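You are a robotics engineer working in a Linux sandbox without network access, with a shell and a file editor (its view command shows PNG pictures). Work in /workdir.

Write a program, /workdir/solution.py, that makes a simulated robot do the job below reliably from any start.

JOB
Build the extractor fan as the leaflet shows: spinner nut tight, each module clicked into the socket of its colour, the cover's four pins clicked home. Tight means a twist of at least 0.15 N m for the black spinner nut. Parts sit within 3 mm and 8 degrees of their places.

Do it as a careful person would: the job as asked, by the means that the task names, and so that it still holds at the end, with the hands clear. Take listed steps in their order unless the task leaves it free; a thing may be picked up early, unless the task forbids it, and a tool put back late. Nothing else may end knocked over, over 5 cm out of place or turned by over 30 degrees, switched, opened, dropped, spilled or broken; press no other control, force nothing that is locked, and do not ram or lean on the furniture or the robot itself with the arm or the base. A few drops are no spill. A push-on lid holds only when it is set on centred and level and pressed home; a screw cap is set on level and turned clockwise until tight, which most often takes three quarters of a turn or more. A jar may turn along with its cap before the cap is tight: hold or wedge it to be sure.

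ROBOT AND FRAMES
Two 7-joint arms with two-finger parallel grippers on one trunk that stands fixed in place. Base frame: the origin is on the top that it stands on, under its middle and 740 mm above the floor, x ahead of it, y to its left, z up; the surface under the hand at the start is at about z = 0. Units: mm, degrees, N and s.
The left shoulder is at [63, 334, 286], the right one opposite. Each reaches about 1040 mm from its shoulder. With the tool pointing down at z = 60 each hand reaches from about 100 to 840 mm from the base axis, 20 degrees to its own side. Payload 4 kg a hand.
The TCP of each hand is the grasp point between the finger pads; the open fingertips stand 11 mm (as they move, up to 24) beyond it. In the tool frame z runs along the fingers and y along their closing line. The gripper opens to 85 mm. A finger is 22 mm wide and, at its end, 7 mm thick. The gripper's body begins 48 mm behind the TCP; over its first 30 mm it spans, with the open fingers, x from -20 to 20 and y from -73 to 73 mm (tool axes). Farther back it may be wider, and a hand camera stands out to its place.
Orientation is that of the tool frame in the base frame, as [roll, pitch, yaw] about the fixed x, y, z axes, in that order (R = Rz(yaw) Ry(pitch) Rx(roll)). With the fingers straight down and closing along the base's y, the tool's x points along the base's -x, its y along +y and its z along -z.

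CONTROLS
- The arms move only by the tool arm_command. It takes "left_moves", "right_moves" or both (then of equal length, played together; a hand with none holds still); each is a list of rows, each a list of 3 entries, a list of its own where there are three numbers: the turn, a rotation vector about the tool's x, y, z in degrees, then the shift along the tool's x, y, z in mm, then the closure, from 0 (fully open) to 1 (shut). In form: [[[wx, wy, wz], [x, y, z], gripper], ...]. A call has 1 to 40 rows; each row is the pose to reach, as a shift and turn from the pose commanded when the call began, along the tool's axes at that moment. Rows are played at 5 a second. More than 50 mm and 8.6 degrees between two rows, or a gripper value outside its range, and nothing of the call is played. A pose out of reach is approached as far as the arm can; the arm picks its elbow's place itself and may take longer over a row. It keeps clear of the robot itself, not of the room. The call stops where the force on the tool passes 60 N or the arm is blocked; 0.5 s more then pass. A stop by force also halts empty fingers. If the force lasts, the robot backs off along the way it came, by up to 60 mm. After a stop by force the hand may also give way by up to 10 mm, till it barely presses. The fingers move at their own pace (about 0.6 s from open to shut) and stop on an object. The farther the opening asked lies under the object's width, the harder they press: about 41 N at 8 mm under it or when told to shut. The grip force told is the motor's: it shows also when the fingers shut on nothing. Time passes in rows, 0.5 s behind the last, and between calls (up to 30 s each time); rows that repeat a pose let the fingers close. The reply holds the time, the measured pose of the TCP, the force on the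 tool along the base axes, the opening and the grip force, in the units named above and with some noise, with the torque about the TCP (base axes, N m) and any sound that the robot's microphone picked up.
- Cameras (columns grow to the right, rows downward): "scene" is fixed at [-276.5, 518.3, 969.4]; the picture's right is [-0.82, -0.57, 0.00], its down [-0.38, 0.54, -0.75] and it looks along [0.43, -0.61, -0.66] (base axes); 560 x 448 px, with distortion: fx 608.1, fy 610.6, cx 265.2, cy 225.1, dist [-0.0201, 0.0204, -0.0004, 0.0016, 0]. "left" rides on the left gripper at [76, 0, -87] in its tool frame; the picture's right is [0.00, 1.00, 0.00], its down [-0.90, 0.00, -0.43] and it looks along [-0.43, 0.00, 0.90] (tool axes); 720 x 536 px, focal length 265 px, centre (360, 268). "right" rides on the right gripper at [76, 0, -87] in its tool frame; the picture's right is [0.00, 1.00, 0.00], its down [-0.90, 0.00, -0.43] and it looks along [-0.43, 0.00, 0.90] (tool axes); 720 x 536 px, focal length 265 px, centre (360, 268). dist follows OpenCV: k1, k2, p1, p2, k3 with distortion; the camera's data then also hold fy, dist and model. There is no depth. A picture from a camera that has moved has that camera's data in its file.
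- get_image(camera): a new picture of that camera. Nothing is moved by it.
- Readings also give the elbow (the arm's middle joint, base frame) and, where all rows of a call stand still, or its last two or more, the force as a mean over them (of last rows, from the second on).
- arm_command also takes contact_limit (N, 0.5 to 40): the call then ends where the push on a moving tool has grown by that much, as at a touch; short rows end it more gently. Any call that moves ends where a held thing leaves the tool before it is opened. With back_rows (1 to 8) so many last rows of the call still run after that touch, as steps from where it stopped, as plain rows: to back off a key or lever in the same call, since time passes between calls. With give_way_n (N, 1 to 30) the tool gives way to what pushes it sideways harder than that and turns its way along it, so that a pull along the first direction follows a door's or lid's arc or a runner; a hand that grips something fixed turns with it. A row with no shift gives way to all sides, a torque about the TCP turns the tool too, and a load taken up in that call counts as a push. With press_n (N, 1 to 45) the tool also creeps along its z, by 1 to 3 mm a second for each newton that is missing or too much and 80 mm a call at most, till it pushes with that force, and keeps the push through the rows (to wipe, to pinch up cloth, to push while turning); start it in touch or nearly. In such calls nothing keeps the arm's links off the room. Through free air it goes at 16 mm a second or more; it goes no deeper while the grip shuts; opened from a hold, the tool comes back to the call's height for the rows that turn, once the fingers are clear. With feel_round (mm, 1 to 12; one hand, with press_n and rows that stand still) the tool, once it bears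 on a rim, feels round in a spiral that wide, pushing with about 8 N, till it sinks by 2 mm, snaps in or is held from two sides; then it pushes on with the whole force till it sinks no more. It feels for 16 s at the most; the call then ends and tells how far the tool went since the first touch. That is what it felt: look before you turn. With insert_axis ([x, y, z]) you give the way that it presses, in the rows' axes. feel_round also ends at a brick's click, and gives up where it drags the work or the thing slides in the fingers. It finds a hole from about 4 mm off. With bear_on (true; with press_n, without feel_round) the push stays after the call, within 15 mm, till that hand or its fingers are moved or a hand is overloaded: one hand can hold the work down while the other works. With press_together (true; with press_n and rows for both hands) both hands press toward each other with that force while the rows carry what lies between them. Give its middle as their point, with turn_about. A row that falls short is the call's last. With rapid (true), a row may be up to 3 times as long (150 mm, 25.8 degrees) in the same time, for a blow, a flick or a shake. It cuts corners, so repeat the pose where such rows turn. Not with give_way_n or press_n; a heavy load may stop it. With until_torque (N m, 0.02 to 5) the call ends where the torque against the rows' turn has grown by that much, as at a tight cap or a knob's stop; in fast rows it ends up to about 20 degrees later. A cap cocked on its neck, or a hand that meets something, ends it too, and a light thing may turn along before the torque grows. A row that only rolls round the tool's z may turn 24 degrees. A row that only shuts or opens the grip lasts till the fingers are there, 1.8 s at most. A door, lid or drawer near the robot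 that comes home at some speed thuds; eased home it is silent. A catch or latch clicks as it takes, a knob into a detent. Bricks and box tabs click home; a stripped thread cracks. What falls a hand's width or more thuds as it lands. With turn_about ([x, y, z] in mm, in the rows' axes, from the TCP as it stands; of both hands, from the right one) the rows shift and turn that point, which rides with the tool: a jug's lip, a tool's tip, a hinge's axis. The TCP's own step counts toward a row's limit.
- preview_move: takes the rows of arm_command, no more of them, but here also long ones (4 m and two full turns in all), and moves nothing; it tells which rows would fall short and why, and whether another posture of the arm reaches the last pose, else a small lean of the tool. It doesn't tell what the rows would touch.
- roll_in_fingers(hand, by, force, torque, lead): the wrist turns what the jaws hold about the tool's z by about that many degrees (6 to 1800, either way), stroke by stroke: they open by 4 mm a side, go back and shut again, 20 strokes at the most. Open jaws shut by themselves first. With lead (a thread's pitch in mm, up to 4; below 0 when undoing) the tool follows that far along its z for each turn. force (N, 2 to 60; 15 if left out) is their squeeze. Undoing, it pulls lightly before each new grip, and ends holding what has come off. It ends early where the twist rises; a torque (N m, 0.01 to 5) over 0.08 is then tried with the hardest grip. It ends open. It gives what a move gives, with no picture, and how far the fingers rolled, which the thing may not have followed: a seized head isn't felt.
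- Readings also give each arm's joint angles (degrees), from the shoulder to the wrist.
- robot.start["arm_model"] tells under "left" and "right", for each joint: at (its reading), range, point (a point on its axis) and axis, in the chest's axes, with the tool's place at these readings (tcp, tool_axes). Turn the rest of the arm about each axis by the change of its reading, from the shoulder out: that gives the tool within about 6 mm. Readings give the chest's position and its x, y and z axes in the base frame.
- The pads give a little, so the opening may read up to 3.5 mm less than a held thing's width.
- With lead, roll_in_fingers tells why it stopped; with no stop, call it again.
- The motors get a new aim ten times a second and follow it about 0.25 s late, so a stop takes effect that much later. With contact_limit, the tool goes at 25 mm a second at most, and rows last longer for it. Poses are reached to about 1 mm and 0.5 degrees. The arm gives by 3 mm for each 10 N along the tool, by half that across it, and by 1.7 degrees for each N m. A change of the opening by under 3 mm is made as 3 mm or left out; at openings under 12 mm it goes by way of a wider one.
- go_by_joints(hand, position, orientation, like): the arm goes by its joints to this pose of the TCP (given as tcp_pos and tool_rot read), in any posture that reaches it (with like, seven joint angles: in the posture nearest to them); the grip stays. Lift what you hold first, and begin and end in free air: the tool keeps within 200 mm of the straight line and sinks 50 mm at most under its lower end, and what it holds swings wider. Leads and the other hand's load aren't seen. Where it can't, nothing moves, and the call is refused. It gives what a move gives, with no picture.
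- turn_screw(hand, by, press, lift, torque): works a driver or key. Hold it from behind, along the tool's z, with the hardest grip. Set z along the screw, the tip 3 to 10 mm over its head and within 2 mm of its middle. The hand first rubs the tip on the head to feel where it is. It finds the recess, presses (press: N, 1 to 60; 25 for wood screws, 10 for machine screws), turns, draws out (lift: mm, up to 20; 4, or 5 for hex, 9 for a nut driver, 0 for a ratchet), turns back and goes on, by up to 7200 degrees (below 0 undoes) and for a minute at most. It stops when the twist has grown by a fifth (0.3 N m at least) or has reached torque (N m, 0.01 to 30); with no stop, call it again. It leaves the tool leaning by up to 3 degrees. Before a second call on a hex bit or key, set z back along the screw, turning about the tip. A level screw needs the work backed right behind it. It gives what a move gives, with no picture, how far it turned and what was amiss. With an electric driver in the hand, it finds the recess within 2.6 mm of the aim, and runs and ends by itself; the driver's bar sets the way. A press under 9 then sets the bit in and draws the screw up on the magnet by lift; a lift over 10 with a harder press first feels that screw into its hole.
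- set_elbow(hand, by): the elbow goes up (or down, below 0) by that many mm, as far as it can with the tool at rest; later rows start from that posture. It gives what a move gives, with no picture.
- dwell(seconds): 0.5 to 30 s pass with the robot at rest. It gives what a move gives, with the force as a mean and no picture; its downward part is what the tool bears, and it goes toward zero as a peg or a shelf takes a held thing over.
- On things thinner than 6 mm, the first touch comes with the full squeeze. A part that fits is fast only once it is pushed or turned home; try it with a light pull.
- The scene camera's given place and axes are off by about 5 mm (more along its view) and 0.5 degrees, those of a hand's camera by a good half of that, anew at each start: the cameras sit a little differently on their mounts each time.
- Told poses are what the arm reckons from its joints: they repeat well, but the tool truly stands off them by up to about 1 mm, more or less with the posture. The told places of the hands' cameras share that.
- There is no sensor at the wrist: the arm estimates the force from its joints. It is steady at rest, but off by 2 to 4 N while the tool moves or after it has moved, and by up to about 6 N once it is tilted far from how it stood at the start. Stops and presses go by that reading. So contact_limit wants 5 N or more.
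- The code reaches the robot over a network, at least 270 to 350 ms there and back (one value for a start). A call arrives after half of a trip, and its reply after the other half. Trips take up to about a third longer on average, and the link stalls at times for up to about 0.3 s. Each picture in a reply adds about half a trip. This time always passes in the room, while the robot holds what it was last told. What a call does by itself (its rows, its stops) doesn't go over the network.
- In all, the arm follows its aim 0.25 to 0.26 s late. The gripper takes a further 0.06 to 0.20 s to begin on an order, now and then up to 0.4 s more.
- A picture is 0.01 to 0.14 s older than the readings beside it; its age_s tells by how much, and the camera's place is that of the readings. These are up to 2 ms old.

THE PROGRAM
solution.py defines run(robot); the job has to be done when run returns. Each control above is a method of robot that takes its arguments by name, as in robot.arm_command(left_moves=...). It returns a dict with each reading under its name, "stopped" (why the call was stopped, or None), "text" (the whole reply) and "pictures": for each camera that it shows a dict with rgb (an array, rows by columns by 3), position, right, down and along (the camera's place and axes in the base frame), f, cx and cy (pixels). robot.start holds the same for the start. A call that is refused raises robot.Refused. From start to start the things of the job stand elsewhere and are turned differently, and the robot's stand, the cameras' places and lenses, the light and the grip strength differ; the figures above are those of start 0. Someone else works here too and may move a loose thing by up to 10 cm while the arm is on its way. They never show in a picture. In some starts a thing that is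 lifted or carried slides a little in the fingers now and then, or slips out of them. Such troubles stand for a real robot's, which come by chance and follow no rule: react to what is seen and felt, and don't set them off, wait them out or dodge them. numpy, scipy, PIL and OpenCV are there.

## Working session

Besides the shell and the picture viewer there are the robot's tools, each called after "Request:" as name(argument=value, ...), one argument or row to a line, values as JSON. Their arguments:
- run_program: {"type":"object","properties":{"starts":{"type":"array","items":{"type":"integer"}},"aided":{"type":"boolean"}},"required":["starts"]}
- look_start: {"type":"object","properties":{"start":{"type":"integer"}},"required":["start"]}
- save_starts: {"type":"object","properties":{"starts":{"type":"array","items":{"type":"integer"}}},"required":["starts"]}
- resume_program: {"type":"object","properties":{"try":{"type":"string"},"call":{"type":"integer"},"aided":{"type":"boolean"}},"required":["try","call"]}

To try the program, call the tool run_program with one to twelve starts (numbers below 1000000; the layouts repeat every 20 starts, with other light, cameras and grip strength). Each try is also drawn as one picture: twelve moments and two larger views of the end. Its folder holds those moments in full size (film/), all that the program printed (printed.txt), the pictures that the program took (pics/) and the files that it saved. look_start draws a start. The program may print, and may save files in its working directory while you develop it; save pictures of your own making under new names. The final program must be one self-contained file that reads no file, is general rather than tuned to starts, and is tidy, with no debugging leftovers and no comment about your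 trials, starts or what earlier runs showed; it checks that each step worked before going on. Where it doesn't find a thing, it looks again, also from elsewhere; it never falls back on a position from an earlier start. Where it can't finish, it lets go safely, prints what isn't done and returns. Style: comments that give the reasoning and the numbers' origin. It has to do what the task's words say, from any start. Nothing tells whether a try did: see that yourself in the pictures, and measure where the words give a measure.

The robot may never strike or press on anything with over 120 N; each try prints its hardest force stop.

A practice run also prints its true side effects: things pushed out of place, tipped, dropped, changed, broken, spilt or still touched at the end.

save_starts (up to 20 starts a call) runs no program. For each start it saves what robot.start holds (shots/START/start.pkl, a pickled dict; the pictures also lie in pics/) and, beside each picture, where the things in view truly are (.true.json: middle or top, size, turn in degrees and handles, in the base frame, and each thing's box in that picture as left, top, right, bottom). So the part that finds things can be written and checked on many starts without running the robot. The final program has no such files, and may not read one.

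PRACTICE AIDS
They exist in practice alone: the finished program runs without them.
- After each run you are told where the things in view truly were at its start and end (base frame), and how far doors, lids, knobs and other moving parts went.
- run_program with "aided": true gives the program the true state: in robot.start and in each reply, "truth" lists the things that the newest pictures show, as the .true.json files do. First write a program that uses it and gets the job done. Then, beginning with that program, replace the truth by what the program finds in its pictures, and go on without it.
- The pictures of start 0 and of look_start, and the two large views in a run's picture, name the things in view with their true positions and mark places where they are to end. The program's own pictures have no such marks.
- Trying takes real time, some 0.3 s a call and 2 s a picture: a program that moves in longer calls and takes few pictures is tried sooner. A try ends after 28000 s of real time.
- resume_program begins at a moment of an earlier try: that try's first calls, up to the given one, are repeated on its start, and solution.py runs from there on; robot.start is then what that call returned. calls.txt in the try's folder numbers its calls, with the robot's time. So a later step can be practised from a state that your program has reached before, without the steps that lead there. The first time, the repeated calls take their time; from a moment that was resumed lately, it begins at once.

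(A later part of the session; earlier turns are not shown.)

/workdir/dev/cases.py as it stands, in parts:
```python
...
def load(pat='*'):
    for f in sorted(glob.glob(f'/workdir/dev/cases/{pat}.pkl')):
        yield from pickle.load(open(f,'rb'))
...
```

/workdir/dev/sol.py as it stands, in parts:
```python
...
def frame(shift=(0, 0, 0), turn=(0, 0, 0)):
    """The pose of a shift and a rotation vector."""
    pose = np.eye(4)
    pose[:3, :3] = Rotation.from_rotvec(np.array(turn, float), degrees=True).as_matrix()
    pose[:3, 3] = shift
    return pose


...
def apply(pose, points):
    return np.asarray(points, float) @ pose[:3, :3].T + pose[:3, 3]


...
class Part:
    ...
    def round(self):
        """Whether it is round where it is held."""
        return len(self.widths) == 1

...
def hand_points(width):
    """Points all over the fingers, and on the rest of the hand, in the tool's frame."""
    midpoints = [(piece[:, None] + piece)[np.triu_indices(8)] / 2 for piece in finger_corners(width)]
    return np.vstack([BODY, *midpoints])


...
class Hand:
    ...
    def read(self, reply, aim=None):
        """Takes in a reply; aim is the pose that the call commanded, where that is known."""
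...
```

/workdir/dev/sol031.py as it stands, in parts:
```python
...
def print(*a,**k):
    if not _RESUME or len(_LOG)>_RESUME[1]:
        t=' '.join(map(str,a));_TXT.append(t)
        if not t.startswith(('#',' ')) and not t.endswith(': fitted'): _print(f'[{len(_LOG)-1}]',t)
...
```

```bash
cd /workdir; cat > dev/t36.py <<'EOF'
import re,glob,sys,pickle; sys.path.insert(0,'/workdir/dev')
from sol import *
S=pickle.load(open('/workdir/runs/031_start68/x_log.pkl','rb'))[0][2]
def fk(side,q,upto=7):
    m=S['arm_model'][side];pose=frame(S['chest position'])
    for a,at,p,ax in list(zip(q,m['at'],m['point'],m['axis']))[:upto]:
        pose=pose@frame(p)@frame(turn=(a-at)*np.array(ax))@frame(np.negative(p))
    if upto<7: return apply(pose,m['point'][upto])
    t=frame(m['tcp']);t[:3,:3]=np.transpose(m['tool_axes']);return pose@t
print(fk('left',[175.2,-32.6,138.2,109.1,175.5,-48.0,-113.0])[:3,3].round(),'should be 348.7 40.3 157.1')
PLAIN=np.array([0,20,0,85,0,75,0]);print(fk('left',PLAIN).round(2),fk('right',PLAIN)[:3,3].round())
rx=re.compile(r'^#(\d+) [\d.]+ ([lr]) (\S+) (\[[^]]*\]) y(\S+) .* q\[([^]]*)\]')
Q={('left',(175,-33,138,109,175,-48,-113)),('left',(170,-19,133,90,169,-78,-117))};nom=[]
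for f in sorted(glob.glob('/workdir/runs/0[23][0-9]_*/log.txt')):
    if int(f.split('/')[-2][:3])<28: continue
    txt=open(f).read();mx=[0,0]
    for l in txt.split('\n'):
        m=rx.match(l)
        if m:
            q=tuple(int(x) for x in m[6].split(','));mx=np.maximum(mx,[abs(q[2]),abs(q[4])])
            if abs(q[2])>65 or abs(q[4])>120: Q.add(('left' if m[2]=='l' else 'right',q))
    if 'slipped' not in txt and 'The fan is built' in txt and int(f.split('/')[-2][:3])>28: nom.append(tuple(map(int,mx)))
print('nominal max |q3|,|q5|',sorted(nom))
H=hand_points(30);res=[]
for side,q in list(Q)[:1500]:
    P=[fk(side,j) for j in np.linspace(q,PLAIN,16)]
    z=[apply(p,H)[:,2].min() for p in P]
    res.append((min(z)-min(z[0],z[-1]),z[0],min(p[0,3] for p in P),max(p[0,3] for p in P),side,q))
print(len(res),'sink percentiles',np.percentile([r[0] for r in res],[0,1,5,25,50]).round())
for r in sorted(res)[:6]: print(np.round(r[:4]),r[4:])
print('x range',min(r[2] for r in res),max(r[3] for r in res))
EOF
python dev/t36.py; cat > solution.py <<'EOF'
def run(robot):
    print([l for l in robot.start['text'].split('\n') if 'stop' in l])
EOF
```

```text
[348.  40. 157.] should be 348.7 40.3 157.1
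[[  1.     0.     0.   507.38]
 [  0.    -1.     0.   328.65]
 [  0.    -0.    -1.   290.46]
 [  0.     0.     0.     1.  ]] [ 507. -329.  290.]
nominal max |q3|,|q5| [(50, 51), (50, 54), (50, 54), (50, 55), (51, 53), (51, 56), (51, 57), (52, 53), (52, 56), (52, 56), (52, 57), (53, 56), (53, 56), (54, 53), (55, 56), (55, 57), (57, 56), (59, 51), (61, 55), (61, 57), (87, 58), (88, 55), (88, 57), (93, 56)]
419 sink percentiles [-99. -86. -48.  -4.   0.]
[-99. 125. 310. 507.] ('right', (-118, 76, -91, 137, 46, 39, 45))
[-98. 124. 311. 507.] ('right', (-118, 75, -90, 137, 45, 38, 46))
[-89.  42. 340. 563.] ('right', (-17, 74, -65, 131, 149, 20, -67))
[-87.  40. 279. 507.] ('right', (-115, 82, -73, 138, 62, 30, 46))
[-86.  32. 274. 507.] ('right', (-115, 83, -72, 138, 64, 30, 46))
[-84.  34. 347. 564.] ('right', (-17, 74, -64, 131, 150, 21, -68))
x range 191.23903892067636 833.587213869106
```

Request:
resume_program(
  try="033_start208",
  call=140,
  aided=true,
)

```text
start 208: the program ran to its end; ended at 460 s after 0 calls; force stops 0; side effects: fan housing is still touched; picture: runs/037_start208/film.png
truly, at the start (base frame, mm): fan motor middle [415.0, -10.0, 42.0], turned -90.0 degrees; fan impeller middle [227.0, 60.0, 21.0], turned -90.0 degrees; louvred fan cover middle [331.0, -420.0, 38.0], turned -90.0 degrees; black spinner nut middle [415.0, -90.0, 17.0], turned -90.0 degrees; blue timer module middle [195.0, -28.0, 22.0], turned -90.0 degrees; green humidity module middle [195.0, -84.0, 22.0], turned -90.0 degrees; orange terminal module middle [245.0, -28.0, 22.0], turned -90.0 degrees; red fuse module middle [245.0, -84.0, 22.0], turned -90.0 degrees; grey push pin middle [201.0, -355.0, 25.0], turned -90.0 degrees;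 grey push pin middle [201.0, -400.0, 25.0], turned -90.0 degrees; grey push pin middle [201.0, -445.0, 25.0], turned -90.0 degrees; grey push pin middle [201.0, -490.0, 25.0], turned -90.0 degrees; extractor fan leaflet middle [577.0, -164.0, 133.0], turned -92.0 degrees; yellow t-shirt middle [445.0, -669.0, 39.0], its own corners (two of the hem, then the upper outer ends) [[440.0, -750.0, 6.0], [422.0, -674.0, 5.0], [543.0, -653.0, 5.0], [372.0, -730.0, 7.0]], the middle of its top edge [498.0, -577.0, 6.0], 17% lying open; folded green t-shirt middle [456.0, 265.0, 40.0], turned -89.0 degrees; shallow washing basket middle [455.0, -678.0, 43.0], turned -90.0 degrees
truly, at the end (base frame, mm): fan motor middle [266.0, -210.0, 46.0], turned -91.0 degrees; fan impeller middle [266.0, -210.0, 57.0], turned -90.0 degrees; louvred fan cover middle [331.0, -420.0, 38.0], turned -90.0 degrees; black spinner nut middle [266.0, -210.0, 77.0], turned -119.0 degrees; blue timer module middle [195.0, -28.0, 22.0], turned -90.0 degrees; green humidity module middle [195.0, -84.0, 22.0], turned -90.0 degrees; orange terminal module middle [245.0, -28.0, 22.0], turned -90.0 degrees; red fuse module middle [245.0, -84.0, 22.0], turned -90.0 degrees; grey push pin middle [201.0, -355.0, 25.0], turned -90.0 degrees; grey push pin middle [201.0, -400.0, 25.0], turned -90.0 degrees; grey push pin middle [201.0, -445.0, 25.0], turned -90.0 degrees; grey push pin middle [201.0, -490.0, 25.0], turned -90.0 degrees; fan housing middle [266.0, -209.0, 49.0], turned -92.0 degrees; brown work board middle [315.0, -210.0, 25.0], turned -90.0 degrees; extractor fan leaflet middle [577.0, -164.0, 133.0], turned -92.0 degrees; yellow t-shirt middle [445.0, -669.0, 39.0], its own corners (two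 of the hem, then the upper outer ends) [[440.0, -750.0, 6.0], [422.0, -674.0, 5.0], [543.0, -653.0, 5.0], [372.0, -730.0, 7.0]], the middle of its top edge [498.0, -577.0, 6.0], 17% lying open
[]
```

```bash
cd /workdir; cp dev/final_033.py solution.py; wc -l src/*.py; cat src/4_hand.py
```

```text
  141 src/1_geometry.py
  110 src/2_kit.py
  305 src/3_seeing.py
  215 src/4_hand.py
  704 src/5_job.py
 1475 total
# ---------------------------------------------------------------------------------------- hands

CAMERA = np.array([76, 0, -87])     # in the tool's frame
# Points on the underside of the camera, round the gripper's body and round the wrist.
BODY = np.array([*product((65, 100), (-45, 0, 45), [-70]),
                 *product((-50, 45), (-45, 0, 45), (-100, -140, -200, -310))])
WRIST = 309.5                       # from the TCP back to the wrist's centre (from arm_model)
REACH = (260, 715)                  # from shoulder to wrist, with the elbow 4 degrees off its stops


def tip_length(width):
    """How far the fingertips stand beyond the TCP: they swing on links 57 mm long."""
    return np.sqrt(57.15 ** 2 - (width / 2 - 6.5) ** 2) - 33.4


def tool_pose(at, yaw, lean=0):
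    """Fingers down, the camera opposite to the yaw's bearing; a lean lowers the camera."""
    return frame(at, (0, 0, yaw)) @ frame(turn=(0, 180 - lean, 0))


def finger_corners(width):
    """The convex pieces of both fingers in the tool's frame: pad, back, inner and outer link."""
    face, tip = width / 2, tip_length(width)
    pieces = [[(11, face, tip), (11, face + 8, tip), (11, face, tip - 38), (11, face + 8, tip - 38)],
              [(8, face + 8, tip - 6), (8, face + 14, tip - 10), (15, face + 8, -48), (15, face + 31, -40)],
              [(20, face, tip - 40), (20, face + 16, tip - 40), (20, 0, -55), (20, 30, -55)],
              [(14, face + 8, tip - 52), (14, face + 26, tip - 47), (14, 50, -88), (14, 73, -78)]]
    return [np.array([(i * x, side * y, z) for x, y, z in piece for i in (-1, 1)])
            for piece in pieces for side in (-1, 1)]


def hand_points(width):
    """Points all over the fingers, and on the rest of the hand, in the tool's frame."""
    midpoints = [(piece[:, None] + piece)[np.triu_indices(8)] / 2 for piece in finger_corners(width)]
    return np.vstack([BODY, *midpoints])


def lean_against(held):
    """The tool's lean when what it holds is upright."""
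    return np.degrees(np.arctan2(-held[0, 2], -held[2, 2]))


def grips(part):
    """The ways to hold a part across its axis with the closing line level: (cost, tool pose, width)."""
    first = bearing(part.pose[2]) if part.round and part.fallen else 0
    leans = (-50, -45, -35, 0, 35, 40) if part.fallen else (0, 10, 20, -10, 30, -20)
    for lean, turn in product(leans, range(0, 360, 15 if part.round else 90)):
        side, width = spun(part.pose, first + turn), part.widths[turn // 90 % len(part.widths)]
        against = wrap(lean + np.degrees(np.arctan2(-side[2, 0], side[2, 2])))
        if abs(side[2, 1]) > 0.45:
            continue
        # A leaning finger dips with one corner; the part then sits 4 mm nearer to that corner.
        height = part.waist if part.fallen else part.grip + 7 * abs(np.sin(np.radians(against)))
        tips = side @ frame((0, 0, height), (0, 180 - against, 0))
        pose = tips @ frame((-4 * np.sign(lean), 0, -tip_length(width)))
        yield abs(against) / 3 + 30 * abs(side[2, 1]), pose, width


class Hand:
    """One arm with its gripper and camera."""

    def __init__(self, robot, side):
        self.robot, self.side = robot, side
        model = robot.start['arm_model'][side]
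        self.shoulder = np.add(robot.start['chest position'], (*model['point'][0][:2], 0))
        self.outward = np.sign(self.shoulder[1])
        # +1 if the last joint's reading grows with the tool's yaw
        self.sense = -np.sign(np.dot(model['axis'][6], model['tool_axes'][2]))
        self.mount, self.tint = np.eye(4), None
        self.closure = 0.0
        self.load = self.held = None    # the part in the fingers, and its pose in the tool's frame
        self.heard = ''
        self.balked = []                # poses that the arm failed to reach
        self.read(robot.start)

    def call(self, control, **arguments):
        try:
            return getattr(self.robot, control)(**arguments)
        except self.robot.Refused as refusal:
            raise Setback(f'{control} was refused: {refusal}') from None

    def read(self, reply, aim=None):
        """Takes in a reply; aim is the pose that the call commanded, where that is known."""
        self.pose = frame(reply[f'{self.side}_tcp_pos'])
        self.pose[:3, :3] = Rotation.from_euler('xyz', reply[f'{self.side}_tool_rot'],
                                                degrees=True).as_matrix()
        # Rows count from the commanded pose, which isn't told. The true one scatters round it by
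        # 0.3 mm and stays behind it under a push; a stop brings the two together again.
        miss = np.eye(4) if aim is None else inv(self.pose) @ aim
        keep = 0.7 if norm(miss[:3, 3]) < 1.5 else 0 if reply['stopped'] else 1
        self.aim = self.pose @ frame(keep * miss[:3, 3], keep * turn_of(miss))
        self.width = reply[f'{self.side}_grip_width']
        self.joints = reply[f'{self.side}_joint angles']
        self.heard += reply.get('heard') or ''
        stopped = reply['stopped'] or ''
        if self.load and ('left the tool' in stopped or self.width < min(self.load.widths) - 5):
            lost, self.load = self.load, None
            # It is looked for under the hand, standing as it stood before.
            lost.pose = frame((*(self.pose @ self.held - lost.pose)[:2, 3], 0)) @ lost.pose
            raise Setback(f'the {lost.name} slipped out of the fingers')
        return stopped

    def bearing(self, point):
        return bearing(point[:2] - self.shoulder[:2])

    def rest(self, y):
        """An easy pose high over the table."""
        at = np.array([390, y, 280])
        return tool_pose(at, self.bearing(at) + 180)

    def strain(self, pose):
        """How awkward a pose is for this arm; infinite if it can't take it."""
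        wrist = apply(pose, (0, 0, -WRIST))
        # The last joint is at its middle with the camera turned away from the shoulder.
        twist = abs(wrap(yaw_of(pose) - self.bearing(wrist) - 180))
        reach, from_other_arm = norm(wrist - self.shoulder), norm(wrist[:2] - self.shoulder[:2] * (1, -1))
        by_trunk = wrist[0] < self.shoulder[0] + 40
        if twist > 135 or by_trunk or from_other_arm < 150 or not REACH[0] < reach < REACH[1]:
            return np.inf
        # Folded up, stretched out or near the other arm, it swings its elbow far to move.
        awkward = (2 * (1 - ramp(reach, REACH[0], REACH[0] + 70)) + 8 * ramp(reach, REACH[1] - 50, REACH[1])
                   + 3 * (1 - ramp(from_other_arm, 150, 200)))
        failures = sum(near(pose, other, 60, angle) for other in self.balked for angle in (35, 181))
        return (twist / 90) ** 2 + awkward + 3 * failures

    def play(self, poses, **options):
        """Plays poses as rows, 20 a call so that none turns by half a circle. Tells why it stopped."""
        for first in range(0, len(poses), 20):
            batch = poses[first:first + 20]
            steps = [inv(self.aim) @ pose for pose in batch]
            rows = [[turn_of(step).tolist(), step[:3, 3].tolist(), self.closure] for step in steps]
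            reply = self.call('arm_command', **{f'{self.side}_moves': rows}, **options)
            stopped = self.read(reply, None if 'press_n' in options else batch[-1])
            if stopped:
                return stopped
            if not options and not near(self.pose, self.aim, 1.5, 1.5):
                self.aim = self.pose    # nothing pushes, so it stands where it is commanded to
                if not near(self.pose, batch[-1], 8, 5):
                    return 'it fell short'
        return ''

    def move(self, *goals, pace=40):
        """Goes through free air to the goals in straight lines, pace mm a row."""
        poses, here, joint = [], self.aim, self.joints[6]
        for goal in goals:
            # Turn the way round that keeps the last joint within its range.
            swing = wrap(self.bearing(goal[:3, 3]) - self.bearing(here[:3, 3]))
            turn = min(wrap(yaw_of(goal) - yaw_of(here)) + np.array([0, -360, 360]),
                       key=lambda angle: abs(joint + self.sense * (angle - swing)))
            joint += self.sense * (turn - swing)
            rest = turn_of(inv(here) @ frame(turn=(0, 0, -turn)) @ goal)
            shift = goal[:3, 3] - here[:3, 3]
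            count = int(max(norm(shift) / pace, (abs(turn) + norm(rest)) / 8)) + 1
            for share in np.arange(1, count + 1) / count:
                poses.append(frame(turn=(0, 0, share * turn)) @ here @ frame(turn=share * rest))
                poses[-1][:3, 3] = here[:3, 3] + share * shift
            here = goal
        stopped = self.play(poses + [here])
        if stopped:
            self.balked.append(here)
            raise Setback(f'the {self.side} hand did not arrive: {stopped}')

    def raise_elbow(self):
        """Left alone, the elbow drifts sideways from move to move until the shoulder meets its stops."""
        self.read(self.call('set_elbow', hand=self.side, by=200), self.aim)

    def unwind(self):
        """Goes by the joints into the plain posture for its pose, with the elbow up."""
        like = [-self.outward * self.bearing(self.pose[:3, 3]), 20, 0, 90, 0, 70, 0]
        angles = Rotation.from_matrix(self.pose[:3, :3]).as_euler('xyz', degrees=True)
        self.read(self.call('go_by_joints', hand=self.side, position=self.pose[:3, 3].tolist(),
                            orientation=angles.tolist(), like=like))

    def rise(self, height, pace=10):
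        self.move(raised(self.aim, height), pace=pace)

    def lower(self, depth, force, pace=2):
        """Goes straight down by depth, or until it bears on something with up to force."""
        count = min(int(abs(depth) / pace) + 1, 20)
        stopped = self.play([raised(self.aim, -depth * (k + 1) / count) for k in range(count)],
                            contact_limit=force)
        if self.pose[2, 3] - self.aim[2, 3] > 1.5:  # ease off, or it would spring down as the fingers open
            self.play([self.pose])
        return stopped

    def open_to(self, width):
        self.load = None
        self.closure = float(np.clip(1 - width / 85, 0, 1))
        self.play([self.aim] * 2)

    def roll(self, by, **options):
        """Screws what lies between the jaws, which end open. Tells whether its twist stopped that."""
        self.load, stopped = None, ''
        while by >= 6 and not stopped:      # a call lasts a minute at the most
            reply = self.call('roll_in_fingers', hand=self.side, by=by, force=15, lead=THREAD_PITCH,
                              **options)
            stopped = self.read(reply)
            by -= max(reply.get('fingers rolled', 0), 30)
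        self.closure = 1 - self.width / 85
        return 'twist' in stopped

    def look(self):
        fingers = Shape([('plain', corners) for corners in finger_corners(self.width)])
        view = View(self.call('get_image', camera=self.side)['pictures'][self.side], self.mount,
                    [(fingers, self.pose)])
        if self.tint is None:
            # The first picture is a wide one; its brighter parts are the grey table and white things.
            logs = view.logs(view.rgb[:FINGER_ROW].reshape(-1, 3))
            logs = logs[logs.max(1) < np.log(260)]
            bright = logs[logs.mean(1) > np.median(logs.mean(1))]
            self.tint = np.median(bright - bright.mean(1, keepdims=True), axis=0)
        view.tint = self.tint
        return view
```

```bash
cd /workdir; cat src/1_geometry.py; cat dev/t36.py; cat dev/build.sh
```

```text
"""Builds the extractor fan: motor, impeller, nut, four modules, cover, four pins.

Every part is found by its colour, measured by fitting its outline to the hand cameras' pictures,
measured again in the fingers just over its place, and set in by touch. Lengths are in mm, angles
in degrees; a pose is a 4 x 4 matrix in the base frame unless said otherwise.
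"""
from contextlib import suppress
from dataclasses import dataclass, replace
from itertools import product

import cv2
import numpy as np
from numpy.linalg import inv, norm
from scipy.spatial import ConvexHull
from scipy.spatial.transform import Rotation


class Setback(Exception):
    """A step didn't work out; it may be tried again."""


# ------------------------------------------------------------------------------------- geometry

def frame(shift=(0, 0, 0), turn=(0, 0, 0)):
    """The pose of a shift and a rotation vector."""
    pose = np.eye(4)
    pose[:3, :3] = Rotation.from_rotvec(np.array(turn, float), degrees=True).as_matrix()
    pose[:3, 3] = shift
    return pose


def turn_of(pose):
    return Rotation.from_matrix(pose[:3, :3]).as_rotvec(degrees=True)


def apply(pose, points):
    return np.asarray(points, float) @ pose[:3, :3].T + pose[:3, 3]


def spun(pose, angle):
    """The pose turned about its own z."""
    return pose @ frame(turn=(0, 0, angle))


def raised(pose, height):
    return frame((0, 0, height)) @ pose


def bearing(vector):
    return np.degrees(np.arctan2(vector[1], vector[0]))


def yaw_of(pose):
    """The turn about the vertical, read off the y axis, which stays level when a tool leans."""
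    return bearing(pose[:3, 1]) - 90


def tilt_of(pose):
    return np.degrees(np.arccos(np.clip(pose[2, 2], -1, 1)))


def wrap(angle, period=360):
    return (angle + period / 2) % period - period / 2


def near(pose, other, distance, angle):
    between = inv(pose) @ other
    return norm(between[:3, 3]) < distance and norm(turn_of(between)) < angle


def ramp(value, low, high):
    return np.clip((value - low) / (high - low), 0, 1)


def box(length, width, bottom, top, bevel=0.0):
    return np.array([(i * (length / 2 - a), j * (width / 2 - b), z)
                     for i, j in product((-1, 1), repeat=2)
                     for a, b, c in ((0, bevel, bevel), (bevel, 0, bevel), (bevel, bevel, 0))
                     for z in (bottom + c, top - c)])


def lathe(profile, at=(0, 0), sides=24):
    """The corners of a round body, from (radius, height) pairs."""
    return np.array([(at[0] + r * np.cos(a), at[1] + r * np.sin(a), z) for r, z in profile
                     for a in np.arange(sides) * 2 * np.pi / sides])


def disc(radius, height, at=(0, 0)):
    """A thin disc, to stand for a hole or for the sheen on a flat top."""
    return lathe([(radius, height), (radius, height + 0.05)], at)


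class Shape:
    """A body made of convex pieces, each given as (stuff, corners)."""

    def __init__(self, pieces):
        self.stuff = np.array([stuff for stuff, _ in pieces])
        self.corners = np.vstack([corners for _, corners in pieces])
        planes, edges, owner, self.first = [], [], [], []
        for piece, (_, corners) in enumerate(pieces):
            hull = ConvexHull(corners)
            self.first.append(sum(map(len, planes)))
            planes.append(np.unique(hull.equations.round(5), axis=0))
            for face, side in product(range(len(hull.simplices)), range(3)):
                other = hull.neighbors[face, side]
                normals = hull.equations[[face, other], :3]
                if face < other and norm(normals[0] - normals[1]) > 1e-4:
                    edges.append([*corners[np.delete(hull.simplices[face], side)], *normals])
                    owner.append(piece)
        self.planes, self.edges, self.owner = np.vstack(planes), np.array(edges), np.array(owner)

    def gap(self, points):
        """How near the nearest of the points comes (a lower bound; below 0 inside)."""
        beyond = points @ self.planes[:, :3].T + self.planes[:, 3]
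        return np.maximum.reduceat(beyond, self.first, axis=1).min()

    def cast(self, eye, points):
        """For the rays from eye to points: the share of the way to the first hit, and its stuff."""
        rate = (points - eye) @ self.planes[:, :3].T
        rate[abs(rate) < 1e-9] = 1e-9
        way = -(self.planes[:, :3] @ eye + self.planes[:, 3]) / rate
        enter = np.maximum.reduceat(np.where(rate < 0, way, 0), self.first, axis=1)
        leave = np.minimum.reduceat(np.where(rate > 0, way, np.inf), self.first, axis=1)
        enter[enter >= leave] = np.inf
        return enter.min(1), self.stuff[enter.argmin(1)]

    def outline(self, eye, spacing):
        """Points on the pieces' silhouettes, spacing radians apart, with outward normals and stuff."""
        a, b, one, other = self.edges.transpose(1, 0, 2)
        rim = (((eye - a) * one).sum(1) > 0) != (((eye - a) * other).sum(1) > 0)
        a, b, away, owner = a[rim], b[rim], (one + other)[rim], self.owner[rim]
        out = np.cross(b - a, a - eye)
        size = np.maximum(norm(out, axis=1), 1e-9)
        out *= (np.sign((out * away).sum(1)) / size)[:, None]
        span = size / ((a - eye) ** 2).sum(1)
        stops = np.arange(spacing / 2, span.sum() - 1e-9, spacing)
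        edge = np.searchsorted(span.cumsum(), stops)
        share = (span.cumsum()[edge] - stops) / span[edge]
        return a[edge] + share[:, None] * (b - a)[edge], out[edge], self.stuff[owner[edge]]


import re,glob,sys,pickle; sys.path.insert(0,'/workdir/dev')
from sol import *
S=pickle.load(open('/workdir/runs/031_start68/x_log.pkl','rb'))[0][2]
def fk(side,q,upto=7):
    m=S['arm_model'][side];pose=frame(S['chest position'])
    for a,at,p,ax in list(zip(q,m['at'],m['point'],m['axis']))[:upto]:
        pose=pose@frame(p)@frame(turn=(a-at)*np.array(ax))@frame(np.negative(p))
    if upto<7: return apply(pose,m['point'][upto])
    t=frame(m['tcp']);t[:3,:3]=np.transpose(m['tool_axes']);return pose@t
print(fk('left',[175.2,-32.6,138.2,109.1,175.5,-48.0,-113.0])[:3,3].round(),'should be 348.7 40.3 157.1')
PLAIN=np.array([0,20,0,85,0,75,0]);print(fk('left',PLAIN).round(2),fk('right',PLAIN)[:3,3].round())
rx=re.compile(r'^#(\d+) [\d.]+ ([lr]) (\S+) (\[[^]]*\]) y(\S+) .* q\[([^]]*)\]')
Q={('left',(175,-33,138,109,175,-48,-113)),('left',(170,-19,133,90,169,-78,-117))};nom=[]
for f in sorted(glob.glob('/workdir/runs/0[23][0-9]_*/log.txt')):
    if int(f.split('/')[-2][:3])<28: continue
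    txt=open(f).read();mx=[0,0]
    for l in txt.split('\n'):
        m=rx.match(l)
        if m:
            q=tuple(int(x) for x in m[6].split(','));mx=np.maximum(mx,[abs(q[2]),abs(q[4])])
            if abs(q[2])>65 or abs(q[4])>120: Q.add(('left' if m[2]=='l' else 'right',q))
    if 'slipped' not in txt and 'The fan is built' in txt and int(f.split('/')[-2][:3])>28: nom.append(tuple(map(int,mx)))
print('nominal max |q3|,|q5|',sorted(nom))
H=hand_points(30);res=[]
for side,q in list(Q)[:1500]:
    P=[fk(side,j) for j in np.linspace(q,PLAIN,16)]
    z=[apply(p,H)[:,2].min() for p in P]
    res.append((min(z)-min(z[0],z[-1]),z[0],min(p[0,3] for p in P),max(p[0,3] for p in P),side,q))
print(len(res),'sink percentiles',np.percentile([r[0] for r in res],[0,1,5,25,50]).round())
for r in sorted(res)[:6]: print(np.round(r[:4]),r[4:])
print('x range',min(r[2] for r in res),max(r[3] for r in res))
#!/bin/bash
# build.sh [clean | RUNDIR CALL]
cd /workdir; cat src/[1-9]_*.py > dev/sol.py; cp dev/sol.py solution.py
if [ "$1" != clean ]; then cat dev/hook.py >> solution.py
 if [ -n "$2" ]; then echo "_RESUME=('$1',$2)" >> solution.py; else echo "_RESUME=None" >> solution.py; fi; fi
python -c "import solution" && wc -l solution.py
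```

```bash
cd /workdir; sed -n 1,360p src/5_job.py
```

```text
# -------------------------------------------------------------------------------------- the job

GOOD = 0.6      # a thing counts as seen when this share of its outline lies on edges
TOUCH = 7       # N: the lightest push that stands out from the arm's own reading error
SPARE = 14      # the fingers open this much wider than what they go round
GIVE = 3.5      # the opening may read this much less than what is held
ATTEMPTS = 12   # for each part
SIDES = [(180, 25), (90, 25), (270, 25), (180, -35)]    # slanting views from all round: bearing, lean


def outside(corners, points):
    """How far each point lies outside the outline round some corners (below 0 inside)."""
    sides = ConvexHull(corners).equations
    return (points[..., :2] @ sides[:, :2].T + sides[:, 2]).max(-1)


def rectangle_round(points):
    return cv2.boxPoints(cv2.minAreaRect(np.float32(points)))


class Scene:
    """What is known of the table, and the looking that it takes."""

    def __init__(self, robot):
        self.hands = [Hand(robot, 'left'), Hand(robot, 'right')]
        self.parts = kit()
        self.motor, self.impeller, self.nut, *_, self.cover = self.parts[:-len(POSTS)]
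        self.housing = self.rack = None     # their poses
        self.board = None                   # its corners
        self.level = 9.0                    # the board's top; a guess until the housing is measured

    # ---- what stands where

    def things(self, but=None):
        """All that is known to stand about, as (shape, pose)."""
        things = [(HOUSING, self.housing), (RACK, self.rack)]
        for part in self.parts:
            carrier = next((hand for hand in self.hands if hand.load is part), None)
            if part is but:
                continue
            if carrier:
                things.append((part.shape, carrier.pose @ carrier.held))
            else:
                things.append((part.shape, part.pose if part.seat is None else self.housing @ part.seat))
        return [(shape, pose) for shape, pose in things if pose is not None]

    def over_ground(self, points):
        """The points' heights over the board or, beside it, the table."""
        return points[:, 2] - np.where(outside(self.board, points) < 0, self.level, 0)

    def room(self, pose, width, but=None):
        """The gap that a hand has to all around it when it comes down to a pose."""
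        points = apply(pose, hand_points(width))
        # The table is free from the board to the arms. What stands on the other sides isn't looked
        # at; it is taken to rise as steeply as the leaflet does.
        free = np.vstack([self.board, [(self.hands[0].shoulder[0], y) for y in self.board[:, 1]]])
        gaps = [(points[:, 2] / 2 + 16 - outside(free, points)).min(),
                self.over_ground(apply(pose, BODY)).min()]
        points = np.vstack([points + (0, 0, up) for up in (0, 15, 30)])
        return min(gaps + [shape.gap(apply(inv(where), points)) for shape, where in self.things(but)
                           if norm(where[:2, 3] - pose[:2, 3]) < 300])

    def place(self, part):
        """Where a part belongs. The shaft stands where the part before sits, within its play."""
        below = {self.impeller: self.motor, self.nut: self.impeller}.get(part)
        at = apply(below.seat, (0, 0, below.height))[:2] if below else part.home[:2]
        return self.housing @ frame((*at, part.home[2]))

    def misfit(self, part):
        """How far a part is from its place: sideways, upward, and in degrees."""
        off = inv(self.place(part)) @ part.pose
        turn = abs(wrap(yaw_of(off), part.period)) if part.period else 0
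        return norm(off[:2, 3]), off[2, 3], max(turn, tilt_of(off))

    def free_spot(self, part):
        """The place on the board with the most room round it."""
        places = PLAN_PLACES[::10, ::10].reshape(-1, 2)
        places = places[outside(self.board, places) < -40]
        others = [(shape, inv(pose)) for shape, pose in self.things(but=part)]
        return max(places, key=lambda at: min([-outside(self.board, at)] + [
            shape.gap(apply(back, [(*at, self.level + 10)])) for shape, back in others]))

    # ---- getting about

    def other(self, hand):
        return self.hands[hand is self.hands[0]]

    def make_way(self, hand, point):
        """Takes a hand off to its own side of a point; the robot doesn't keep the two hands apart."""
        if hand.outward * (hand.pose[1, 3] - point[1]) < 330:
            y = np.clip(point[1] + hand.outward * 410, hand.shoulder[1] - 500, hand.shoulder[1] + 500)
            self.travel(hand, hand.rest(y), alone=False)

    def travel(self, hand, goal, alone=True):
        """Takes a hand up, over everything and down to a goal; the other makes way first."""
        if alone:
            self.make_way(self.other(hand), min((goal[:3, 3], apply(goal, (0, 0, -WRIST))),
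                                                key=lambda point: hand.outward * point[1]))
        lowest = hand_points(hand.width)
        if hand.load:
            lowest = np.vstack([lowest, apply(hand.held, hand.load.shape.corners)])
        clear = self.level + PLATE_HEIGHT + BUILT_HEIGHT + 10
        up, over = (raised(pose, max(0, clear - apply(pose, lowest)[:, 2].min()))
                    for pose in (hand.pose, goal))
        if near(up, over, 6, 6):
            hand.move(goal, pace=25)
            return
        if abs(hand.joints[2]) > 25:
            hand.move(up, pace=25)
            hand.raise_elbow()
        if not hand.load:
            hand.move(up, over, goal, pace=45)
            return
        hand.move(up, over, pace=25)
        if over[2, 3] > goal[2, 3] + 1 and hand.lower(over[2, 3] - goal[2, 3], 12, pace=5):
            raise Setback(f'the {hand.load.name} met something on its way down')

    def untwist(self, hand):
        """Takes an arm back into its plain posture if work close to the trunk has wound it up."""
        if abs(hand.joints[2]) > 65 or abs(hand.joints[4]) > 120:
            with suppress(Setback):     # the work can go on with a twisted arm, only less well
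                self.travel(hand, raised(hand.rest(hand.shoulder[1]), 100))
                hand.unwind()

    def look_at(self, target, distance, hand=None, around=180, lean=0, only=False):
        """A view of a point from about the given side and lean, by the given hand if it can."""
        # The camera's axis slants back toward the fingers; along this ray the point shows above them.
        ray = np.array([-np.sin(np.radians(9)), 0, np.cos(np.radians(9))])
        target, ways = np.asarray(target, float), []
        for one, turn, extra, farther in product([hand] if only else self.hands, range(-90, 91, 30),
                                                 range(-30, 31, 10), (1, 1.2, 1.5)):
            pose = tool_pose(target, one.bearing(target) + around + turn, np.clip(lean + extra, -45, 40))
            pose = pose @ frame(-farther * distance * ray - CAMERA)
            reluctance = 5 * (one is not hand) if hand else norm(one.pose[:2, 3] - target[:2]) / 250
            ways.append((one.strain(pose) + abs(turn) / 25 + abs(extra) / 7 + 10 * farther + reluctance,
                         one, pose))
        for cost, one, pose in sorted(ways, key=lambda way: way[0]):
            if cost < np.inf and (self.board is None or self.room(pose, 60) > 5):
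                try:
                    self.travel(one, pose)
                except Setback:
                    if not near(one.pose, pose, 30, 20):    # a picture from nearly there does as well
                        raise
                view = one.look()
                self.untwist(one)
                return view
        raise Setback(f'no hand can look at {target.round()}')

    # ---- finding the housing

    def track(self, *views, leeway=5):
        """Updates the housing's pose, for it slides a little whenever it is worked on."""
        shape, within = (HOUSING, np.eye(4)) if self.cover.seat is None else (COVER, self.cover.seat)
        others = [thing for thing in self.things() if thing[0] not in (shape, HOUSING)]
        match = fit(shape, self.housing @ within, views, (leeway, leeway, 1, 0, 0, 4),
                    (2 * leeway, 1.2 * leeway, 0.6 * leeway, 2), others)
        if match.support < GOOD:
            raise Setback('the housing is not where it was')
        self.housing = match.pose @ inv(within)

    def find_housing(self):
        """Searches the table in front of both arms."""
        for around, y in product((180, 110), (-200, 100, -450)):
            view = self.look_at((300, y, 0), 400, around=around)
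            guess = spot_housing(view, self.level + PLATE_HEIGHT)
            if guess is not None:
                match = fit(HOUSING, guess, [view], (8, 8, 4, 0, 0, 5), (8, 5, 3, 2))
                if match.support > GOOD:
                    self.housing = match.pose
                    return
        raise Setback('the housing was not found')

    def calibrate(self, hand):
        """Finds how the camera sits on its mount: seen from all sides, the housing must agree."""
        views = [self.look_at(self.housing[:3, 3], 200, hand, around, lean, only=True)
                 for around, lean in ((265, 0), (180, 25), (95, 0))]
        match = fit(HOUSING, self.housing, views, (8, 8, 5, 0, 0, 4), (10, 6, 4, 3, 2, 2),
                    mount=(3, 3, 5, 0.4, 0.4, 0.4))
        if match.support < GOOD:
            raise Setback(f'the {hand.side} camera could not be calibrated')
        hand.mount, self.housing = hand.mount @ match.mount, match.pose
        self.level = self.housing[2, 3] - PLATE_HEIGHT

    def survey(self):
        """Finds the housing and the board, calibrates both cameras and notes where the parts are."""
        self.find_housing()
        views = []
        for hand in self.hands:
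            self.calibrate(hand)
            views.append(self.look_at(self.housing[:3, 3] + (0, hand.outward * 190, 0), 300, hand))
        self.board = rectangle_round(spot_board(views, self.level))
        for view in views:
            self.note(view, self.parts)
        if self.cover.pose is not None:     # it may hide one end of the board
            self.board = rectangle_round([*self.board, *apply(self.cover.pose, COVER.corners)[:, :2]])
        self.search(self.parts)
        row = [part.pose[:2, 3] for part in self.parts if part.shape is PIN and part.pose is not None]
        if len(row) == len(POSTS):      # the rack runs along the pins
            along = max((pin - row[0] for pin in row), key=norm)
            self.rack = frame((*np.mean(row, axis=0), self.level), (0, 0, bearing(along)))

    # ---- finding the parts

    def recognise(self, view, part, expected=None):
        """The part's pose if a view shows it standing on the board or in the rack, or None."""
        shape, level = (PIN_IN_RACK, self.level + 2) if part.shape is PIN else (part.shape, self.level)
        others = [thing for thing in self.things(but=part)
                  if thing[0] is not RACK or shape is not PIN_IN_RACK]
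        best, found = -np.inf, None
        for guess in spot_part(view, part, level, outside(self.board, PLAN_PLACES) < 10):
            if any(other.gap(apply(inv(where) @ guess, [part.middle])) < 3 for other, where in others):
                continue
            close = [thing for thing in others if norm(thing[1][:2, 3] - guess[:2, 3]) < 200]
            match = fit(shape, guess, [view], (6, 6, 1, 0, 0, 15), (8, 6, 4, 2.5, 2), close)
            # The pins are all alike; the one meant is the nearest.
            score = match.support - (0 if expected is None else norm((guess - expected)[:2, 3]) / 100)
            if (match.shown > 0.6 and match.support > GOOD + 0.1 and score > best
                    and view.shows_colour(shape, match.pose, close, part.colour)):
                best, found = score, match.pose
        return found

    def plausibility(self, views, part, match, others):
        """How well a part's fitted pose agrees with the views and with what it can rest on."""
        corners, tilt = apply(match.pose, part.shape.corners), tilt_of(match.pose)
        placed = norm((match.pose - self.place(part))[:2, 3]) < 12
        gaps = [self.over_ground(corners).min()]
        for other, where in others:     # it can reach into another thing only at a hole for it
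            gap = other.gap(apply(inv(where), corners))
            gaps.append(max(gap, 0) if tilt < 35 and (placed or other is RACK) else gap)
        score = match.overall * min(1, 0.5 + match.shown) - 0.04 * max(0, abs(min(gaps)) - 2)
        # Its two ends look much alike, so it counts that it stands upright, or as it was left.
        score += 0.05 * (tilt < 10)
        if part.pose is not None and norm((part.pose - match.pose)[:2, 3]) < 25:
            score += 0.1 * (part.pose[:3, 2] @ match.pose[:3, 2] > 0.8)
        if not part.round:      # a module
            score += 0.2 * lettering(views, part, match.pose)
        return score

    def make_out(self, views, part, region):
        """How sure it is that several views show the part, any way up in a region, and its pose."""
        others = self.things(but=part)
        guesses = [raised(self.place(part), up) for up in {0, part.loose, part.entry}]
        if part is self.cover:
            guesses += [guess for view, pose in product(views, [*guesses, frame((0, 0, self.level))])
                        for guess in spot_part(view, part, pose[2, 3], region)]
        else:
            levels = np.arange(6, self.level + PLATE_HEIGHT + BUILT_HEIGHT, 8)
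            guesses += spot_fallen(views, part, levels, region)
        if part.pose is not None:
            guesses.append(part.pose)
        twins = [apply(where, part.middle) for other, where in others if other is part.shape]
        best, found = 0, None
        for guess in guesses:
            middle = apply(guess, part.middle)
            if not plan_value(region, middle) or any(norm(twin - middle) < 14 for twin in twins):
                continue
            close = [thing for thing in others if norm(thing[1][:2, 3] - guess[:2, 3]) < 170]
            match = fit(part.shape, guess, views, (5, 5, 5, 10, 10, 20), (9, 6, 3.5, 2), close,
                        frame(middle))
            score = self.plausibility(views, part, match, close)
            if score > best and sum(view.shows_colour(part.shape, match.pose, close, part.colour)
                                    for view in views) > 1:
                best, found = score, match.pose
        return best, found

    def examine(self, part):
        """Makes out from all sides how a part lies that has been handled. Gives the region looked at."""
        target = apply(part.pose, part.middle)
        if norm(target[:2] - self.housing[:2, 3]) < 110:
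            target[2] = max(target[2], self.housing[2, 3] + 20)
        # One hand takes all the views, for the two arms disagree by a millimetre or two.
        hand = min(self.hands, key=lambda hand: norm(hand.shoulder - target))
        views = []
        for side in SIDES:
            with suppress(Setback):     # close to the trunk, one side may be out of reach
                views.append(self.look_at(target, 190 + part.patches[0][1], hand, *side, only=True))
        if len(views) < len(SIDES) - 1:
            raise Setback(f'the {part.name} cannot be seen from enough sides')
        region = norm(PLAN_PLACES - target[:2], axis=-1) < 90
        score, pose = self.make_out(views, part, region)
        part.pose = pose if score > GOOD else None
        return region

    def note(self, view, parts):
        for part in parts:
            if part.pose is None:
                part.pose = self.recognise(view, part)

    def search(self, parts):
        """Looks over the whole board for missing parts, stretch by stretch. Gives each stretch's views."""
        middle = self.board.mean(0)
        length = max(np.diff(self.board[:3], axis=0), key=norm)
        stretches = {share: [] for share in (-0.35, 0, 0.35)}
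        for (around, lean), share in product(SIDES, stretches):
            if any(part.pose is None for part in parts):
                view = self.look_at((*(middle + share * length), self.level), 300, None, around, lean / 2)
                stretches[share].append(view)
                self.note(view, parts)
        return stretches.values()

    def sight(self, part):
        """Finds a part anew, for it may have been moved or have fallen. Gives a close view of it."""
        unseen = outside(self.board, PLAN_PLACES) < 200
        for _ in range(4):
            stretches = self.search([part])
            if part.pose is None:
                part.upset = True
                _, part.pose = max((self.make_out(views, part, unseen) for views in stretches),
                                   key=lambda seen: seen[0])
            if part.pose is not None and part.upset:
                unseen &= ~self.examine(part)
            if part.pose is not None:
                expected = apply(part.pose, (0, 0, part.height))
                view = self.look_at(expected, 215, self.best_grip(part)[0], only=True)
                if part.upset:
                    return view
                part.pose = self.recognise(view, part, part.pose)
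                if part.pose is not None and norm(part.pose[:2, 3] - expected[:2]) < 50:
                    return view
        raise Setback(f'the {part.name} was not found')

    def inspect(self, hand, *parts):
        """Measures from two viewpoints how parts sit in their places."""
        top = apply(self.place(parts[0]), (0, 0, parts[0].height))
        at_hand = norm(hand.pose[:2, 3] - top[:2]) < 30
        views = [hand.look() if at_hand else self.look_at(top, 190, hand, around=240),
                 self.look_at(top, 190, hand, lean=15)]
        if self.cover not in parts:
            self.track(*views)
        for part in parts:
            others = [] if part is self.cover else self.things(but=part)
            match = fit(part.shape, part.pose, views, (2, 2, 3, 2, 2, 8), (9, 6, 4, 2.5, 2), others)
            if match.support < GOOD - 0.1:
                raise Setback(f'the {part.name} is not seen in its place')
            part.pose = match.pose


class Job(Scene):
    """The handwork."""

    # ---- choosing a grip

    def ways_in(self, part, held):
        """The tool poses that put a held part in its place. It keeps its turn as far as it can."""
        place = self.place(part)
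        if part.period:
            off = yaw_of(part.pose) - yaw_of(place)
            lead = 2.5 * (part is self.impeller)    # the nut will drag it back by about as much
            return [spun(place, off - wrap(off, part.period) + lead) @ inv(held)]
        return [spun(place, yaw) @ inv(held) for yaw in range(0, 360, 15)]

    def ways_down(self, part, held, spot):
        """The tool poses that stand a held part on a spot of the board, or else lay it on its side."""
        lean = lean_against(held)
        if abs(lean) > 60 or part.shape is PIN:
            lean = np.clip(lean - np.copysign(90, lean), -55, 40)
        points = np.vstack([apply(held, part.shape.corners), *finger_corners(max(part.widths))])
        poses = [tool_pose((*spot, 0), yaw, lean) for yaw in range(0, 360, 15)]
        return [raised(pose, self.level - apply(pose, points)[:, 2].min()) for pose in poses]
```

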